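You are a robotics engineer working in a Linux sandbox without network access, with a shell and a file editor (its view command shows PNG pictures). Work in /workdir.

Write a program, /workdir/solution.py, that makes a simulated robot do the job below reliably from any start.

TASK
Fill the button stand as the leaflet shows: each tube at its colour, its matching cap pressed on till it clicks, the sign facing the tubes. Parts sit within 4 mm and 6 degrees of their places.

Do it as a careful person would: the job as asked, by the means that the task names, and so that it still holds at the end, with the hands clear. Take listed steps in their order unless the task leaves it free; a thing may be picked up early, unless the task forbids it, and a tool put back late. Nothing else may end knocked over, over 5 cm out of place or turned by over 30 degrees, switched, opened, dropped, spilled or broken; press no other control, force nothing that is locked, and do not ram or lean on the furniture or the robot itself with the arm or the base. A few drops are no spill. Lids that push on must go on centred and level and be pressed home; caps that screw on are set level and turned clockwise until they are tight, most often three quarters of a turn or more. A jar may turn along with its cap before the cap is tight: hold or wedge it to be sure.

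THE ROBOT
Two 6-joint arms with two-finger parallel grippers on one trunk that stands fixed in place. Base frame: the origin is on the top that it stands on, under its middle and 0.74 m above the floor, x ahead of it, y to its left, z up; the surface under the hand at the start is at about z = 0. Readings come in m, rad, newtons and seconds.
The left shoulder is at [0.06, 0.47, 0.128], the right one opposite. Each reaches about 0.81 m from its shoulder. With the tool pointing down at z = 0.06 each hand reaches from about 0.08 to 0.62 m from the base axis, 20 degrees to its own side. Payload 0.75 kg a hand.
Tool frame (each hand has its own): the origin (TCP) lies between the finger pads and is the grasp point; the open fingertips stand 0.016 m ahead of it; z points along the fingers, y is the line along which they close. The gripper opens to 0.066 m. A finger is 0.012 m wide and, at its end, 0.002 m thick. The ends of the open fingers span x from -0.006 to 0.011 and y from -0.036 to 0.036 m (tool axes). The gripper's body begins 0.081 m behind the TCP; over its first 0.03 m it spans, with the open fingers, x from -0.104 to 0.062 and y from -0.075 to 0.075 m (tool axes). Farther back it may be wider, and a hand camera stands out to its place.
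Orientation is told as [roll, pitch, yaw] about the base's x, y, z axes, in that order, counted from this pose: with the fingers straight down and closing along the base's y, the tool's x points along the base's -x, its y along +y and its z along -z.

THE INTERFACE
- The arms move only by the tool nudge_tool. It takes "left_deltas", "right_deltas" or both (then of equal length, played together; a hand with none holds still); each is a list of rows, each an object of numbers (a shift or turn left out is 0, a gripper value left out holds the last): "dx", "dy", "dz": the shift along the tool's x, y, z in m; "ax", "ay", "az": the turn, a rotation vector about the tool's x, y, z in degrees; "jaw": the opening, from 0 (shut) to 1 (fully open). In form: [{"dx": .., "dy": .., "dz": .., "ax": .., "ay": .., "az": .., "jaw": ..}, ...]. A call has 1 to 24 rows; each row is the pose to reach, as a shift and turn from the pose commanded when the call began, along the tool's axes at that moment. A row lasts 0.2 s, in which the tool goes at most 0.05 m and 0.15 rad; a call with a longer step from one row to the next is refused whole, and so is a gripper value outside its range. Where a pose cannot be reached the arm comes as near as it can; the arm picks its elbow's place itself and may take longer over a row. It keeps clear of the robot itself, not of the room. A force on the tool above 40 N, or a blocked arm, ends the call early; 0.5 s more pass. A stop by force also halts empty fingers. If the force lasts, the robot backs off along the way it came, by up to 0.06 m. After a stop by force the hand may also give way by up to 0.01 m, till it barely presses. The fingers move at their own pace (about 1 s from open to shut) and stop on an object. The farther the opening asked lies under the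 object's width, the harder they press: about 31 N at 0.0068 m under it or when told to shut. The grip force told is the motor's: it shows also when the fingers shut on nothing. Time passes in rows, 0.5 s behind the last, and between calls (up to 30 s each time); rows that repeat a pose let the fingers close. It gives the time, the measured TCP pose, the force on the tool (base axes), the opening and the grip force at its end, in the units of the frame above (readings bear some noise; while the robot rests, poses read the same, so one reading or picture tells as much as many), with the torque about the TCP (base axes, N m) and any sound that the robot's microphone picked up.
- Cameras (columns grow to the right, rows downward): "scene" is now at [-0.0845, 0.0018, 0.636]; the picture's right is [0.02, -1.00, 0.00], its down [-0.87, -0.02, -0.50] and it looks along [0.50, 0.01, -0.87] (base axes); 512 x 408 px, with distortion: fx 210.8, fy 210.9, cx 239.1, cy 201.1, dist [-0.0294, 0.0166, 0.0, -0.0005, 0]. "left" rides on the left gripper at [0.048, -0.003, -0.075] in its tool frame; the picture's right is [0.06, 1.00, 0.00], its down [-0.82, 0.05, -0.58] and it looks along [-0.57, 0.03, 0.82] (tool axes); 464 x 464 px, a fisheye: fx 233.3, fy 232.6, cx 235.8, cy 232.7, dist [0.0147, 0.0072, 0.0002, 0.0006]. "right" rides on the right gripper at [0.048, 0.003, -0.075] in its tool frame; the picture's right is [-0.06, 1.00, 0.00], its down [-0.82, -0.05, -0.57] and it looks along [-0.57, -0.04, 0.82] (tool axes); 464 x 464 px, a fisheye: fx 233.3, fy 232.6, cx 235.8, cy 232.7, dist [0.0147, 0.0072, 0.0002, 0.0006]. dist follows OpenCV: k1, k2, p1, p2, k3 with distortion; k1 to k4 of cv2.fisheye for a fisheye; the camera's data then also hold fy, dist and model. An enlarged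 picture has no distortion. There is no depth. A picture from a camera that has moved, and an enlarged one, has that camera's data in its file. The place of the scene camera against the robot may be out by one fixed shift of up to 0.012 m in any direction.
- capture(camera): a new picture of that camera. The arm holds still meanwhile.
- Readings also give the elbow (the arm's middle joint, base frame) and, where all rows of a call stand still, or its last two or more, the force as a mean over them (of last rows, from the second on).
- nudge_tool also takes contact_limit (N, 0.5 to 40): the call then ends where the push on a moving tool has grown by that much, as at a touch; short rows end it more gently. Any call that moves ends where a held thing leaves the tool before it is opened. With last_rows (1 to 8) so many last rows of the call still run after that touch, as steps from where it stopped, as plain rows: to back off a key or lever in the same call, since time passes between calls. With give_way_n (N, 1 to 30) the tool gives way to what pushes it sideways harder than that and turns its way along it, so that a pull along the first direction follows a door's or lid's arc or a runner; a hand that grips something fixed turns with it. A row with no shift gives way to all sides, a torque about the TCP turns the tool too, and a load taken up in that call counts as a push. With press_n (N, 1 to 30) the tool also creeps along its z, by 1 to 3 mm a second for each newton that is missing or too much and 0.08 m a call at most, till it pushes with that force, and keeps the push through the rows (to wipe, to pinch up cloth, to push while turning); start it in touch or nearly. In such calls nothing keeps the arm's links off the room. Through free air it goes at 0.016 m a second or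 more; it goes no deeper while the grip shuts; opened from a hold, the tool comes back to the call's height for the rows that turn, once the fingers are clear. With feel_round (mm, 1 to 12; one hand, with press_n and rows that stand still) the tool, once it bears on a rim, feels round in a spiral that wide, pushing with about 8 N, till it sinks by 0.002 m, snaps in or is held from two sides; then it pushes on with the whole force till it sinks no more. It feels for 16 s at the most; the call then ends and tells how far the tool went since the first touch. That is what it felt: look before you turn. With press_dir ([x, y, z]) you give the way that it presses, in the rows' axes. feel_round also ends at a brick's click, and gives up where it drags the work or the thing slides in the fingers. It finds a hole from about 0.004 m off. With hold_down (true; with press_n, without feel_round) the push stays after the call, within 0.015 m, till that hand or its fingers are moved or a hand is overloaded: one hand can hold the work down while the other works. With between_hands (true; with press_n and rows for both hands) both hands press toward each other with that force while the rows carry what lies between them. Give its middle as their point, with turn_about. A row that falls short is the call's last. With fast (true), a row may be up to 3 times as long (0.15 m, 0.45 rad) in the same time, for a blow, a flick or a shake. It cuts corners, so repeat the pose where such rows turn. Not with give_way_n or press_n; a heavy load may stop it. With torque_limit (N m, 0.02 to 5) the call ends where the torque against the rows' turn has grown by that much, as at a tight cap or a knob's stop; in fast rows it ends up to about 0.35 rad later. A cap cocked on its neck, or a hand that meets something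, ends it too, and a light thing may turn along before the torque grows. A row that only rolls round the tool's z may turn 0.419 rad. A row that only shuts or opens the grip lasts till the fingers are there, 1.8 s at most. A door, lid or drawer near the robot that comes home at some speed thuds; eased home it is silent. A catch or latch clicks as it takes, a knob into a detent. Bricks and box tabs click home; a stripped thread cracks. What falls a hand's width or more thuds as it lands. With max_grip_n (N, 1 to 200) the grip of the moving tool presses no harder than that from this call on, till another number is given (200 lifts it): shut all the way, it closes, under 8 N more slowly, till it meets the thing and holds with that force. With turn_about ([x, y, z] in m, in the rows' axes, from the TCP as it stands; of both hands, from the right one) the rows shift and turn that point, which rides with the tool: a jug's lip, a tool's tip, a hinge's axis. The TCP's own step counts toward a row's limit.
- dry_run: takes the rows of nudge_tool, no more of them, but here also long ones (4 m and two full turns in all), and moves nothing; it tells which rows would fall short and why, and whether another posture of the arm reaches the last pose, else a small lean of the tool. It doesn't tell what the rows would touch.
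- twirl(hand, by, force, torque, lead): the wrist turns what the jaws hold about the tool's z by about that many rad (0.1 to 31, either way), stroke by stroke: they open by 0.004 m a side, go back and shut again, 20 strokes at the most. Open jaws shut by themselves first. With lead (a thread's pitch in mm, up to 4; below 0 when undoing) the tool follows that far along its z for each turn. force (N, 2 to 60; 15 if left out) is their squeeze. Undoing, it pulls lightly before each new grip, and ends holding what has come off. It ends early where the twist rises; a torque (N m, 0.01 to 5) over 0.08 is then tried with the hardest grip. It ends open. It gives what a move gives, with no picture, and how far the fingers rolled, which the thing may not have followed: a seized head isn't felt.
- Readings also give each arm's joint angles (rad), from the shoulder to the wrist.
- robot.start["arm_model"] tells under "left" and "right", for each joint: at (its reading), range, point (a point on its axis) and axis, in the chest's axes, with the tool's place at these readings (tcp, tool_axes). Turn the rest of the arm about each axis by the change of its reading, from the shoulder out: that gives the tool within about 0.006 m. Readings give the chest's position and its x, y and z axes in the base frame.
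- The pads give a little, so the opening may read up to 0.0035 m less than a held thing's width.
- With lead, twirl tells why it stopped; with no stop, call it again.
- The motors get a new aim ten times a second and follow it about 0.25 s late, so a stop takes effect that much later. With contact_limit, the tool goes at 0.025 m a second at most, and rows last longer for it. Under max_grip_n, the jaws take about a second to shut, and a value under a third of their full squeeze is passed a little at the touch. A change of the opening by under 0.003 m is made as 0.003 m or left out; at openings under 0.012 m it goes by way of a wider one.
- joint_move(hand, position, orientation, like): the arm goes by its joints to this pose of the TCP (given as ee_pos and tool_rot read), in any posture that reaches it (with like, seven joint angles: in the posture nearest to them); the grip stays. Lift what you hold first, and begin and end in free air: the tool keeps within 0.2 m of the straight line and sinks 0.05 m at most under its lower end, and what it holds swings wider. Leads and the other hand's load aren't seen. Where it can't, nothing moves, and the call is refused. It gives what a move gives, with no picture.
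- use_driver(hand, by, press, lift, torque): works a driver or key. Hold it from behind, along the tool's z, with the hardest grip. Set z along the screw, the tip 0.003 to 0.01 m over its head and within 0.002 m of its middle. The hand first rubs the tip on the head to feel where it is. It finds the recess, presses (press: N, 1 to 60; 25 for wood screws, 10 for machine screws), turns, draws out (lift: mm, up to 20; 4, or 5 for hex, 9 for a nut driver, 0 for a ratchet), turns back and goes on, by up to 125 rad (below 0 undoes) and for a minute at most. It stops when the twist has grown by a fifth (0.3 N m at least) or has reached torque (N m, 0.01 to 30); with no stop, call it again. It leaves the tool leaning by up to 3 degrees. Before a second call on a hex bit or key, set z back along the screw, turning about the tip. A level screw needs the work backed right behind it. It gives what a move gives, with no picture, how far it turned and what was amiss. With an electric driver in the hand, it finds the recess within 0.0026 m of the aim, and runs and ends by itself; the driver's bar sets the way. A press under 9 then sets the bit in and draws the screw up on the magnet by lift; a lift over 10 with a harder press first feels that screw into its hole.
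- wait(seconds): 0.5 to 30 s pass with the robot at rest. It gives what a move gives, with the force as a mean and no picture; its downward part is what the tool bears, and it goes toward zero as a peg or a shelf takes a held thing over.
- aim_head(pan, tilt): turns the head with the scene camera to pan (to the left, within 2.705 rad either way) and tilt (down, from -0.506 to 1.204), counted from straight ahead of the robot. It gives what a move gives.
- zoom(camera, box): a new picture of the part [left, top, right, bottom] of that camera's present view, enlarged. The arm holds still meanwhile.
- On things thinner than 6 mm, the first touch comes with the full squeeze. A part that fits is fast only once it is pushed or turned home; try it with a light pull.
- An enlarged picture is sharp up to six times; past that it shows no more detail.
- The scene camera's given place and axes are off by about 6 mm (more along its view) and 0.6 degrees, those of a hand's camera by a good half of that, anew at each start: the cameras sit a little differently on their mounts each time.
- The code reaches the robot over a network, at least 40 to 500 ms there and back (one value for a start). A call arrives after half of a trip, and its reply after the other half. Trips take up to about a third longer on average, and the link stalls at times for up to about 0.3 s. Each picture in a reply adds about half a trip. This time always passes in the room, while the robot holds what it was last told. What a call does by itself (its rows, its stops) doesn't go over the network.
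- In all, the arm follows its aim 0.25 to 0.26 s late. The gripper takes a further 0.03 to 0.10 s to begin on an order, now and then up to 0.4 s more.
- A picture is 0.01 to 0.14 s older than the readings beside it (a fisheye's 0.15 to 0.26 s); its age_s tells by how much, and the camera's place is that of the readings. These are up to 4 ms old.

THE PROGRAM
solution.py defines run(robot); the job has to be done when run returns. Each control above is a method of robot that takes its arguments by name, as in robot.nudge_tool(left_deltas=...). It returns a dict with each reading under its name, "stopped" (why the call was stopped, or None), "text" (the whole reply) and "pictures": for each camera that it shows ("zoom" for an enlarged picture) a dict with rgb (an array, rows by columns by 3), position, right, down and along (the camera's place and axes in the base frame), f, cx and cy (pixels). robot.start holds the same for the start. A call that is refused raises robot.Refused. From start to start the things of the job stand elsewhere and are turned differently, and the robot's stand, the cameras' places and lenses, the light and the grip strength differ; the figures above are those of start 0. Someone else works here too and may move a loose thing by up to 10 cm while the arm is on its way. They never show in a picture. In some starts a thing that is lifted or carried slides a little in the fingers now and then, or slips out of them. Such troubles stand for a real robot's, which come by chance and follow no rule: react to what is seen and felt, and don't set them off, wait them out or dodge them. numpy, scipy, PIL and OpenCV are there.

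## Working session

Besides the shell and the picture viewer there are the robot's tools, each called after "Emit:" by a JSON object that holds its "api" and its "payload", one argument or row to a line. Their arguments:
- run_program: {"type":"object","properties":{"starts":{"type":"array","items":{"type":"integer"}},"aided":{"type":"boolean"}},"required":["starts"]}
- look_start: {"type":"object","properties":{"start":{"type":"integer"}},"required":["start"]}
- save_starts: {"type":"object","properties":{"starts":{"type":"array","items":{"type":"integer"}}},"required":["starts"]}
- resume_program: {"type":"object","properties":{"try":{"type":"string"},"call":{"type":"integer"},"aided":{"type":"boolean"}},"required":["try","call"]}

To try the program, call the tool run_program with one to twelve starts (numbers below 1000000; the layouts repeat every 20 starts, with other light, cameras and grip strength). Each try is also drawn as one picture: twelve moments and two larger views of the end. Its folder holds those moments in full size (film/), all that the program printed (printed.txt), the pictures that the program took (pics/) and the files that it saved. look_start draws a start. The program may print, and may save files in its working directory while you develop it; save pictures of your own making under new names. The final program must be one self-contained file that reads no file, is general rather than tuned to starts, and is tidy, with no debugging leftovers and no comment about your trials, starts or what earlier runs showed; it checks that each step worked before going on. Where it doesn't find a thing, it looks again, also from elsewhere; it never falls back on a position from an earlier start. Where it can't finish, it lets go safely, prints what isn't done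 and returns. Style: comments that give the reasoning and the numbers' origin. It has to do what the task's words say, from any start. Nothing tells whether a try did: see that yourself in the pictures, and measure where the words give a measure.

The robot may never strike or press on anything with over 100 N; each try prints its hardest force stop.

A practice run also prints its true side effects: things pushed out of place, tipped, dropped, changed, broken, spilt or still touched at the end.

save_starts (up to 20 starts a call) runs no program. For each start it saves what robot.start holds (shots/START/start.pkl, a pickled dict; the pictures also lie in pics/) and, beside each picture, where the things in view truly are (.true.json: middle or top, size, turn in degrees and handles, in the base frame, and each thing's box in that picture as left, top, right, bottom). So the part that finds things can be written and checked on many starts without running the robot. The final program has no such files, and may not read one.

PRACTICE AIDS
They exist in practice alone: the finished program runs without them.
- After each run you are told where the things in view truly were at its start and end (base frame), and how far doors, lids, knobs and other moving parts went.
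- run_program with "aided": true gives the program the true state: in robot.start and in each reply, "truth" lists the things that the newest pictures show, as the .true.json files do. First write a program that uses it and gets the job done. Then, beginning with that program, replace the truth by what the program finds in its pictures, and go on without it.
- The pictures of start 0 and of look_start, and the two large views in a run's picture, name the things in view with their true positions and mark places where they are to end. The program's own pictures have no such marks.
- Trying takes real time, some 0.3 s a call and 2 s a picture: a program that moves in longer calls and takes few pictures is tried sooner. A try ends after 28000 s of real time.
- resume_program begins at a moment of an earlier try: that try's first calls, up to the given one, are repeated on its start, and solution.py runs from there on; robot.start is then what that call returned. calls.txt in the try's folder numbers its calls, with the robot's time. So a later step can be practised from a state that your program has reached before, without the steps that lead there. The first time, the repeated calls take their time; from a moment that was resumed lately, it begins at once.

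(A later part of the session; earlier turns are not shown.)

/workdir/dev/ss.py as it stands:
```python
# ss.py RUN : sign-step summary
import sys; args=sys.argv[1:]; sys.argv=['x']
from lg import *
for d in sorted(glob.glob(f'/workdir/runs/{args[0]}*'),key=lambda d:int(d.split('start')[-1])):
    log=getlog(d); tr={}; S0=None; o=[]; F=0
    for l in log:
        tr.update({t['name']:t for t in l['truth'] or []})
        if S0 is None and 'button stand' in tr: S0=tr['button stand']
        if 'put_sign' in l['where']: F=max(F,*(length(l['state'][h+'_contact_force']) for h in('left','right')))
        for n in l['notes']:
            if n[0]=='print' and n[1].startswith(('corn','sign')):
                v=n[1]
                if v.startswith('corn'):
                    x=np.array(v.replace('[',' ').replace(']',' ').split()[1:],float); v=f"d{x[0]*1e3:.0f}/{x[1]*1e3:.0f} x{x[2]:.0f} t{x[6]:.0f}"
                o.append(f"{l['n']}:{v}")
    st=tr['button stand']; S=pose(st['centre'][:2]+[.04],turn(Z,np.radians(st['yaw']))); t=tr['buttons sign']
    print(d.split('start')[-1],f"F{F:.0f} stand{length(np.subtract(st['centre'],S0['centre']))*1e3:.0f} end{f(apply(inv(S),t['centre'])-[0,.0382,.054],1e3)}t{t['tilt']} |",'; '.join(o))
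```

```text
truly, at the end (base frame, m): button stand middle [0.417, -0.079, 0.02], turned -80.0 degrees; red button tube middle [0.25, 0.268, 0.045], turned -164.0 degrees; yellow button tube middle [0.315, 0.251, 0.045], turned 75.0 degrees; green button tube middle [0.237, 0.051, 0.045], turned 110.0 degrees; blue button tube middle [0.22, 0.185, 0.045], turned 124.0 degrees; buttons sign middle [0.443, -0.347, 0.085], turned -88.0 degrees; red button cap middle [0.349, -0.293, 0.01], turned -135.0 degrees; yellow button cap middle [0.213, -0.208, 0.01], turned 41.0 degrees; green button cap middle [0.314, -0.37, 0.01], turned 32.0 degrees; blue button cap middle [0.167, -0.356, 0.01], turned -75.0 degrees; orange sieve middle [0.26, 0.458, 0.012], turned -65.0 degrees; purple sieve middle [0.385, 0.458, 0.012], turned 35.0 degrees; catch pan middle [0.26, 0.588, 0.012], turned -90.0 degrees; green sieve middle [0.385, 0.588, 0.012], turned -15.0 degrees; sign holder middle [0.443, -0.347, 0.015], turned -88.0 degrees; bead funnel middle [0.495, 0.61, 0.035], turned -90.0 degrees
Traceback (most recent call last):
  File "solution.py", line 1879, in run
    try: _run0(robot)
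         ~~~~~^^^^^^^
  File "solution.py", line 1821, in run
    Job(robot).run()
    ~~~~~~~~~~~~~~^^
  File "solution.py", line 1833, in _only
    try: self.work_on(part)
         ~~~~~~~~~~~~^^^^^^
  File "solution.py", line 1380, in work_on
    _, arm, tool = self.best_grip(part, part.T)
                   ~~~~~~~~~~~~~~^^^^^^^^^^^^^^
  File "solution.py", line 1513, in best_grip
    passing = 1.2 + self.takeovers(self.other(arm), part, grips[able])[0] if isinstance(part, Sign) else 5
                    ~~~~~~~~~~~~~~^^^^^^^^^^^^^^^^^^^^^^^^^^^^^^^^^^^^
  File "solution.py", line 1495, in takeovers
    costs = costs + self.placings(taker, sign, grips)[0]
                    ~~~~~~~~~~~~~^^^^^^^^^^^^^^^^^^^^
  File "solution.py", line 1489, in placings
    costs = costs + np.minimum(strain(arm.slack(tipped).min(1) + 0.01, 0.025), 2)
                                      ~~~~~~~~~^^^^^^^^
  File "solution.py", line 889, in slack
    q = backward(shoulder, T)
  File "solution.py", line 796, in backward
    M = turn(Y, -slope) @ turn(Z, -bearing(w)) @ T[..., :3, :3] @ FLANGE.T
        ~~~~^^^^^^^^^^^
  File "solution.py", line 39, in turn
    return Rotation.from_rotvec(np.multiply.outer(angle, axis)).as_matrix()
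           ~~~~~~~~~~~~~~~~~~~~^^^^^^^^^^^^^^^^^^^^^^^^^^^^^^^^
  File "scipy/spatial/transform/_rotation.pyx", line 1280, in scipy.spatial.transform._rotation.Rotation.from_rotvec
ValueError: Expected `rot_vec` to have shape (3,) or (N, 3), got (116, 2, 3)

start 113: the program crashed; ended at 61 s after 33 calls; force stops 0; side effects: none; picture: runs/022_start113/film.png
truly, at the start (base frame, m): button stand middle [0.211, 0.043, 0.02], turned -179.0 degrees; red button tube middle [0.126, 0.311, 0.045], turned 9.0 degrees; yellow button tube middle [0.431, 0.31, 0.045], turned -168.0 degrees; green button tube middle [0.229, 0.231, 0.045], turned 93.0 degrees; blue button tube middle [0.329, 0.345, 0.045], turned 99.0 degrees; buttons sign middle [0.484, -0.165, 0.085], turned -55.0 degrees; red button cap middle [0.164, -0.105, 0.01], turned -5.0 degrees; yellow button cap middle [0.235, -0.091, 0.01], turned 76.0 degrees; green button cap middle [0.306, -0.254, 0.01], turned -63.0 degrees; blue button cap middle [0.058, -0.197, 0.01], turned -36.0 degrees; sign holder middle [0.484, -0.165, 0.015], turned -55.0 degrees; leaflet middle [0.587, 0.222, 0.133], turned -94.0 degrees
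truly, at the end (base frame, m): button stand middle [0.211, 0.043, 0.02], turned -179.0 degrees; red button tube middle [0.126, 0.311, 0.045], turned 9.0 degrees; yellow button tube middle [0.431, 0.31, 0.045], turned -168.0 degrees; green button tube middle [0.229, 0.231, 0.045], turned 93.0 degrees; blue button tube middle [0.329, 0.345, 0.045], turned 99.0 degrees; buttons sign middle [0.484, -0.165, 0.085], turned -55.0 degrees; red button cap middle [0.164, -0.105, 0.01], turned -5.0 degrees; yellow button cap middle [0.235, -0.091, 0.01], turned 76.0 degrees; green button cap middle [0.306, -0.254, 0.01], turned -63.0 degrees; blue button cap middle [0.058, -0.197, 0.01], turned -36.0 degrees; purple sieve middle [0.335, 0.608, 0.012], turned 35.0 degrees; orange sieve middle [0.21, 0.608, 0.012], turned -65.0 degrees; green sieve middle [0.335, 0.738, 0.012], turned -15.0 degrees; catch pan middle [0.21, 0.738, 0.012], turned -90.0 degrees; leaflet middle [0.587, 0.222, 0.133], turned -94.0 degrees; bead funnel middle [0.445, 0.76, 0.035], turned -90.0 degrees
Traceback (most recent call last):
  File "solution.py", line 1879, in run
    try: _run0(robot)
         ~~~~~^^^^^^^
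  File "solution.py", line 1821, in run
    Job(robot).run()
    ~~~~~~~~~~~~~~^^
  File "solution.py", line 1833, in _only
    try: self.work_on(part)
         ~~~~~~~~~~~~^^^^^^
  File "solution.py", line 1380, in work_on
    _, arm, tool = self.best_grip(part, part.T)
                   ~~~~~~~~~~~~~~^^^^^^^^^^^^^^
  File "solution.py", line 1513, in best_grip
    passing = 1.2 + self.takeovers(self.other(arm), part, grips[able])[0] if isinstance(part, Sign) else 5
                    ~~~~~~~~~~~~~~^^^^^^^^^^^^^^^^^^^^^^^^^^^^^^^^^^^^
  File "solution.py", line 1495, in takeovers
    costs = costs + self.placings(taker, sign, grips)[0]
                    ~~~~~~~~~~~~~^^^^^^^^^^^^^^^^^^^^
  File "solution.py", line 1489, in placings
    costs = costs + np.minimum(strain(arm.slack(tipped).min(1) + 0.01, 0.025), 2)
                                      ~~~~~~~~~^^^^^^^^
  File "solution.py", line 889, in slack
    q = backward(shoulder, T)
  File "solution.py", line 796, in backward
    M = turn(Y, -slope) @ turn(Z, -bearing(w)) @ T[..., :3, :3] @ FLANGE.T
        ~~~~^^^^^^^^^^^
  File "solution.py", line 39, in turn
    return Rotation.from_rotvec(np.multiply.outer(angle, axis)).as_matrix()
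           ~~~~~~~~~~~~~~~~~~~~^^^^^^^^^^^^^^^^^^^^^^^^^^^^^^^^
  File "scipy/spatial/transform/_rotation.pyx", line 1280, in scipy.spatial.transform._rotation.Rotation.from_rotvec
ValueError: Expected `rot_vec` to have shape (3,) or (N, 3), got (116, 2, 3)

start 114: the program crashed; ended at 56 s after 33 calls; force stops 0; side effects: none; picture: runs/022_start114/film.png
truly, at the start (base frame, m): button stand middle [0.269, 0.055, 0.02], turned 18.0 degrees; red button tube middle [0.323, 0.293, 0.045], turned -52.0 degrees; yellow button tube middle [0.431, 0.357, 0.045], turned 88.0 degrees; green button tube middle [0.259, 0.241, 0.045], turned -28.0 degrees; blue button tube middle [0.374, 0.189, 0.045], turned 26.0 degrees; buttons sign middle [0.549, -0.191, 0.085], turned -103.0 degrees; red button cap middle [0.417, -0.129, 0.01], turned -168.0 degrees; yellow button cap middle [0.271, -0.143, 0.01], turned -95.0 degrees; green button cap middle [0.408, -0.227, 0.01], turned 104.0 degrees; blue button cap middle [0.175, -0.104, 0.01], turned -29.0 degrees; leaflet middle [0.615, 0.141, 0.133], turned -76.0 degrees; sign holder middle [0.549, -0.191, 0.015], turned -103.0 degrees; purple sieve middle [0.385, 0.558, 0.012], turned 35.0 degrees; orange sieve middle [0.26, 0.558, 0.012], turned -65.0 degrees
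truly, at the end (base frame, m): button stand middle [0.269, 0.055, 0.02], turned 18.0 degrees; red button tube middle [0.323, 0.293, 0.045], turned -52.0 degrees; yellow button tube middle [0.431, 0.357, 0.045], turned 88.0 degrees; green button tube middle [0.259, 0.241, 0.045], turned -28.0 degrees; blue button tube middle [0.374, 0.189, 0.045], turned 26.0 degrees; buttons sign middle [0.549, -0.191, 0.085], turned -103.0 degrees; red button cap middle [0.417, -0.129, 0.01], turned -168.0 degrees; yellow button cap middle [0.271, -0.143, 0.01], turned -95.0 degrees; green button cap middle [0.408, -0.227, 0.01], turned 104.0 degrees; blue button cap middle [0.175, -0.104, 0.01], turned -29.0 degrees; orange sieve middle [0.26, 0.558, 0.012], turned -65.0 degrees; purple sieve middle [0.385, 0.558, 0.012], turned 35.0 degrees; catch pan middle [0.26, 0.688, 0.012], turned -90.0 degrees; green sieve middle [0.385, 0.688, 0.012], turned -15.0 degrees; bead funnel middle [0.495, 0.71, 0.035], turned -90.0 degrees
Traceback (most recent call last):
  File "solution.py", line 1879, in run
    try: _run0(robot)
         ~~~~~^^^^^^^
  File "solution.py", line 1821, in run
    Job(robot).run()
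    ~~~~~~~~~~~~~~^^
  File "solution.py", line 1833, in _only
    try: self.work_on(part)
         ~~~~~~~~~~~~^^^^^^
  File "solution.py", line 1380, in work_on
    _, arm, tool = self.best_grip(part, part.T)
                   ~~~~~~~~~~~~~~^^^^^^^^^^^^^^
  File "solution.py", line 1513, in best_grip
    passing = 1.2 + self.takeovers(self.other(arm), part, grips[able])[0] if isinstance(part, Sign) else 5
                    ~~~~~~~~~~~~~~^^^^^^^^^^^^^^^^^^^^^^^^^^^^^^^^^^^^
  File "solution.py", line 1495, in takeovers
    costs = costs + self.placings(taker, sign, grips)[0]
                    ~~~~~~~~~~~~~^^^^^^^^^^^^^^^^^^^^
  File "solution.py", line 1489, in placings
    costs = costs + np.minimum(strain(arm.slack(tipped).min(1) + 0.01, 0.025), 2)
                                      ~~~~~~~~~^^^^^^^^
  File "solution.py", line 889, in slack
    q = backward(shoulder, T)
  File "solution.py", line 796, in backward
    M = turn(Y, -slope) @ turn(Z, -bearing(w)) @ T[..., :3, :3] @ FLANGE.T
        ~~~~^^^^^^^^^^^
  File "solution.py", line 39, in turn
    return Rotation.from_rotvec(np.multiply.outer(angle, axis)).as_matrix()
           ~~~~~~~~~~~~~~~~~~~~^^^^^^^^^^^^^^^^^^^^^^^^^^^^^^^^
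  File "scipy/spatial/transform/_rotation.pyx", line 1280, in scipy.spatial.transform._rotation.Rotation.from_rotvec
ValueError: Expected `rot_vec` to have shape (3,) or (N, 3), got (116, 2, 3)

start 115: the program crashed; ended at 54 s after 34 calls; force stops 0; side effects: none; picture: runs/022_start115/film.png
truly, at the start (base frame, m): button stand middle [0.217, 0.08, 0.02], turned -4.0 degrees; red button tube middle [0.175, 0.351, 0.045], turned -177.0 degrees; yellow button tube middle [0.332, 0.395, 0.045], turned -79.0 degrees; green button tube middle [0.292, 0.192, 0.045], turned 8.0 degrees; blue button tube middle [0.355, 0.232, 0.045], turned 149.0 degrees; buttons sign middle [0.377, -0.11, 0.085], turned -88.0 degrees; red button cap middle [0.255, -0.134, 0.01], turned 91.0 degrees; yellow button cap middle [0.195, -0.065, 0.01], turned 177.0 degrees; green button cap middle [0.351, -0.261, 0.01], turned -24.0 degrees; blue button cap middle [0.167, -0.164, 0.01], turned 69.0 degrees; leaflet middle [0.533, 0.222, 0.133], turned -78.0 degrees; sign holder middle [0.377, -0.11, 0.015], turned -88.0 degrees; purple sieve middle [0.335, 0.608, 0.012], turned 35.0 degrees; orange sieve middle [0.21, 0.608, 0.012], turned -65.0 degrees
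truly, at the end (base frame, m): button stand middle [0.217, 0.08, 0.02], turned -4.0 degrees; red button tube middle [0.175, 0.351, 0.045], turned -177.0 degrees; yellow button tube middle [0.332, 0.395, 0.045], turned -79.0 degrees; green button tube middle [0.292, 0.192, 0.045], turned 8.0 degrees; blue button tube middle [0.355, 0.232, 0.045], turned 149.0 degrees; buttons sign middle [0.377, -0.11, 0.085], turned -88.0 degrees; red button cap middle [0.255, -0.134, 0.01], turned 91.0 degrees; yellow button cap middle [0.195, -0.065, 0.01], turned 177.0 degrees; green button cap middle [0.351, -0.261, 0.01], turned -24.0 degrees; blue button cap middle [0.167, -0.164, 0.01], turned 69.0 degrees; purple sieve middle [0.335, 0.608, 0.012], turned 35.0 degrees; orange sieve middle [0.21, 0.608, 0.012], turned -65.0 degrees; leaflet middle [0.533, 0.222, 0.133], turned -78.0 degrees; green sieve middle [0.335, 0.738, 0.012], turned -15.0 degrees; catch pan middle [0.21, 0.738, 0.012], turned -90.0 degrees; bead funnel middle [0.445, 0.76, 0.035], turned -90.0 degrees
Traceback (most recent call last):
  File "solution.py", line 1879, in run
    try: _run0(robot)
         ~~~~~^^^^^^^
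  File "solution.py", line 1821, in run
    Job(robot).run()
    ~~~~~~~~~~~~~~^^
  File "solution.py", line 1833, in _only
    try: self.work_on(part)
         ~~~~~~~~~~~~^^^^^^
  File "solution.py", line 1380, in work_on
    _, arm, tool = self.best_grip(part, part.T)
                   ~~~~~~~~~~~~~~^^^^^^^^^^^^^^
  File "solution.py", line 1513, in best_grip
    passing = 1.2 + self.takeovers(self.other(arm), part, grips[able])[0] if isinstance(part, Sign) else 5
                    ~~~~~~~~~~~~~~^^^^^^^^^^^^^^^^^^^^^^^^^^^^^^^^^^^^
  File "solution.py", line 1495, in takeovers
    costs = costs + self.placings(taker, sign, grips)[0]
                    ~~~~~~~~~~~~~^^^^^^^^^^^^^^^^^^^^
  File "solution.py", line 1489, in placings
    costs = costs + np.minimum(strain(arm.slack(tipped).min(1) + 0.01, 0.025), 2)
                                      ~~~~~~~~~^^^^^^^^
  File "solution.py", line 889, in slack
    q = backward(shoulder, T)
  File "solution.py", line 796, in backward
    M = turn(Y, -slope) @ turn(Z, -bearing(w)) @ T[..., :3, :3] @ FLANGE.T
        ~~~~^^^^^^^^^^^
  File "solution.py", line 39, in turn
    return Rotation.from_rotvec(np.multiply.outer(angle, axis)).as_matrix()
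           ~~~~~~~~~~~~~~~~~~~~^^^^^^^^^^^^^^^^^^^^^^^^^^^^^^^^
  File "scipy/spatial/transform/_rotation.pyx", line 1280, in scipy.spatial.transform._rotation.Rotation.from_rotvec
ValueError: Expected `rot_vec` to have shape (3,) or (N, 3), got (116, 2, 3)

start 116: the program crashed; ended at 58 s after 33 calls; force stops 0; side effects: none; picture: runs/022_start116/film.png
truly, at the start (base frame, m): button stand middle [0.288, 0.001, 0.02], turned 6.0 degrees; red button tube middle [0.314, 0.285, 0.045], turned 146.0 degrees; yellow button tube middle [0.416, 0.272, 0.045], turned 101.0 degrees; green button tube middle [0.339, 0.2, 0.045], turned 61.0 degrees; blue button tube middle [0.384, 0.132, 0.045], turned 115.0 degrees; buttons sign middle [0.455, -0.327, 0.085], turned -80.0 degrees; red button cap middle [0.305, -0.129, 0.01], turned -87.0 degrees; yellow button cap middle [0.25, -0.215, 0.01], turned 2.0 degrees; green button cap middle [0.415, -0.183, 0.01], turned 45.0 degrees; blue button cap middle [0.173, -0.236, 0.01], turned -51.0 degrees; leaflet middle [0.585, 0.055, 0.133], turned -89.0 degrees; sign holder middle [0.455, -0.327, 0.015], turned -80.0 degrees; purple sieve middle [0.385, 0.508, 0.012], turned 35.0 degrees; orange sieve middle [0.26, 0.508, 0.012], turned -65.0 degrees
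truly, at the end (base frame, m): button stand middle [0.288, 0.001, 0.02], turned 6.0 degrees; red button tube middle [0.314, 0.285, 0.045], turned 146.0 degrees; yellow button tube middle [0.416, 0.272, 0.045], turned 101.0 degrees; green button tube middle [0.339, 0.2, 0.045], turned 61.0 degrees; blue button tube middle [0.384, 0.132, 0.045], turned 115.0 degrees; buttons sign middle [0.455, -0.327, 0.085], turned -80.0 degrees; red button cap middle [0.305, -0.129, 0.01], turned -87.0 degrees; yellow button cap middle [0.25, -0.215, 0.01], turned 2.0 degrees; green button cap middle [0.415, -0.183, 0.01], turned 45.0 degrees; blue button cap middle [0.173, -0.236, 0.01], turned -51.0 degrees; orange sieve middle [0.26, 0.508, 0.012], turned -65.0 degrees; purple sieve middle [0.385, 0.508, 0.012], turned 35.0 degrees; catch pan middle [0.26, 0.638, 0.012], turned -90.0 degrees; sign holder middle [0.455, -0.327, 0.015], turned -80.0 degrees; green sieve middle [0.385, 0.638, 0.012], turned -15.0 degrees; bead funnel middle [0.495, 0.66, 0.035], turned -90.0 degrees
Traceback (most recent call last):
  File "solution.py", line 1879, in run
    try: _run0(robot)
         ~~~~~^^^^^^^
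  File "solution.py", line 1821, in run
    Job(robot).run()
    ~~~~~~~~~~~~~~^^
  File "solution.py", line 1833, in _only
    try: self.work_on(part)
         ~~~~~~~~~~~~^^^^^^
  File "solution.py", line 1380, in work_on
    _, arm, tool = self.best_grip(part, part.T)
                   ~~~~~~~~~~~~~~^^^^^^^^^^^^^^
  File "solution.py", line 1513, in best_grip
    passing = 1.2 + self.takeovers(self.other(arm), part, grips[able])[0] if isinstance(part, Sign) else 5
                    ~~~~~~~~~~~~~~^^^^^^^^^^^^^^^^^^^^^^^^^^^^^^^^^^^^
  File "solution.py", line 1495, in takeovers
    costs = costs + self.placings(taker, sign, grips)[0]
                    ~~~~~~~~~~~~~^^^^^^^^^^^^^^^^^^^^
  File "solution.py", line 1489, in placings
    costs = costs + np.minimum(strain(arm.slack(tipped).min(1) + 0.01, 0.025), 2)
                                      ~~~~~~~~~^^^^^^^^
  File "solution.py", line 889, in slack
    q = backward(shoulder, T)
  File "solution.py", line 796, in backward
    M = turn(Y, -slope) @ turn(Z, -bearing(w)) @ T[..., :3, :3] @ FLANGE.T
        ~~~~^^^^^^^^^^^
  File "solution.py", line 39, in turn
    return Rotation.from_rotvec(np.multiply.outer(angle, axis)).as_matrix()
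           ~~~~~~~~~~~~~~~~~~~~^^^^^^^^^^^^^^^^^^^^^^^^^^^^^^^^
  File "scipy/spatial/transform/_rotation.pyx", line 1280, in scipy.spatial.transform._rotation.Rotation.from_rotvec
ValueError: Expected `rot_vec` to have shape (3,) or (N, 3), got (116, 2, 3)

start 117: the program crashed; ended at 53 s after 33 calls; force stops 0; side effects: none; picture: runs/022_start117/film.png
truly, at the start (base frame, m): button stand middle [0.297, 0.006, 0.02], turned -162.0 degrees; red button tube middle [0.208, 0.242, 0.045], turned -34.0 degrees; yellow button tube middle [0.281, 0.317, 0.045], turned 30.0 degrees; green button tube middle [0.284, 0.188, 0.045], turned -75.0 degrees; blue button tube middle [0.417, 0.169, 0.045], turned 19.0 degrees; buttons sign middle [0.561, -0.224, 0.085], turned -101.0 degrees; red button cap middle [0.346, -0.181, 0.01], turned -49.0 degrees; yellow button cap middle [0.222, -0.187, 0.01], turned -36.0 degrees; green button cap middle [0.414, -0.333, 0.01], turned -137.0 degrees; blue button cap middle [0.145, -0.276, 0.01], turned 63.0 degrees; leaflet middle [0.623, 0.169, 0.133], turned -87.0 degrees; sign holder middle [0.561, -0.224, 0.015], turned -101.0 degrees
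truly, at the end (base frame, m): button stand middle [0.297, 0.006, 0.02], turned -162.0 degrees; red button tube middle [0.208, 0.242, 0.045], turned -34.0 degrees; yellow button tube middle [0.281, 0.317, 0.045], turned 30.0 degrees; green button tube middle [0.284, 0.188, 0.045], turned -75.0 degrees; blue button tube middle [0.417, 0.169, 0.045], turned 19.0 degrees; buttons sign middle [0.561, -0.224, 0.085], turned -101.0 degrees; red button cap middle [0.346, -0.181, 0.01], turned -49.0 degrees; yellow button cap middle [0.222, -0.187, 0.01], turned -36.0 degrees; green button cap middle [0.414, -0.333, 0.01], turned -137.0 degrees; blue button cap middle [0.145, -0.276, 0.01], turned 63.0 degrees; orange sieve middle [0.26, 0.558, 0.012], turned -65.0 degrees; purple sieve middle [0.385, 0.558, 0.012], turned 35.0 degrees; catch pan middle [0.26, 0.688, 0.012], turned -90.0 degrees; green sieve middle [0.385, 0.688, 0.012], turned -15.0 degrees; bead funnel middle [0.495, 0.71, 0.035], turned -90.0 degrees; sign holder middle [0.561, -0.224, 0.015], turned -101.0 degrees
Traceback (most recent call last):
  File "solution.py", line 1879, in run
    try: _run0(robot)
         ~~~~~^^^^^^^
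  File "solution.py", line 1821, in run
    Job(robot).run()
    ~~~~~~~~~~~~~~^^
  File "solution.py", line 1833, in _only
    try: self.work_on(part)
         ~~~~~~~~~~~~^^^^^^
  File "solution.py", line 1380, in work_on
    _, arm, tool = self.best_grip(part, part.T)
                   ~~~~~~~~~~~~~~^^^^^^^^^^^^^^
  File "solution.py", line 1513, in best_grip
    passing = 1.2 + self.takeovers(self.other(arm), part, grips[able])[0] if isinstance(part, Sign) else 5
                    ~~~~~~~~~~~~~~^^^^^^^^^^^^^^^^^^^^^^^^^^^^^^^^^^^^
  File "solution.py", line 1495, in takeovers
    costs = costs + self.placings(taker, sign, grips)[0]
                    ~~~~~~~~~~~~~^^^^^^^^^^^^^^^^^^^^
  File "solution.py", line 1489, in placings
    costs = costs + np.minimum(strain(arm.slack(tipped).min(1) + 0.01, 0.025), 2)
                                      ~~~~~~~~~^^^^^^^^
  File "solution.py", line 889, in slack
    q = backward(shoulder, T)
  File "solution.py", line 796, in backward
    M = turn(Y, -slope) @ turn(Z, -bearing(w)) @ T[..., :3, :3] @ FLANGE.T
        ~~~~^^^^^^^^^^^
  File "solution.py", line 39, in turn
    return Rotation.from_rotvec(np.multiply.outer(angle, axis)).as_matrix()
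           ~~~~~~~~~~~~~~~~~~~~^^^^^^^^^^^^^^^^^^^^^^^^^^^^^^^^
  File "scipy/spatial/transform/_rotation.pyx", line 1280, in scipy.spatial.transform._rotation.Rotation.from_rotvec
ValueError: Expected `rot_vec` to have shape (3,) or (N, 3), got (116, 2, 3)
```

```bash
cd /workdir/dev; python3 ss.py 022
```

```text
101 F0 stand0 end[-113.5 243.5 -9.0]t0 | 
102 F0 stand0 end[231.8 -265.2 -9.0]t0 | 
103 F0 stand0 end[73.2 -292.9 -9.0]t0 | 
105 F0 stand0 end[38.8 -345.8 -9.0]t0 | 
107 F0 stand0 end[59.7 -315.8 -9.0]t0 | 
111 F0 stand0 end[196.7 144.7 -9.0]t0 | 
112 F0 stand0 end[268.4 -59.1 -9.0]t0 | 
113 F0 stand0 end[-269.3 174.5 -9.0]t0 | 
114 F0 stand0 end[190.3 -358.7 -9.0]t0 | 
115 F0 stand0 end[172.9 -216.6 -9.0]t0 | 
116 F0 stand0 end[131.8 -381.9 -9.0]t0 | 
117 F0 stand0 end[-180.0 262.1 -9.0]t0 | 
```

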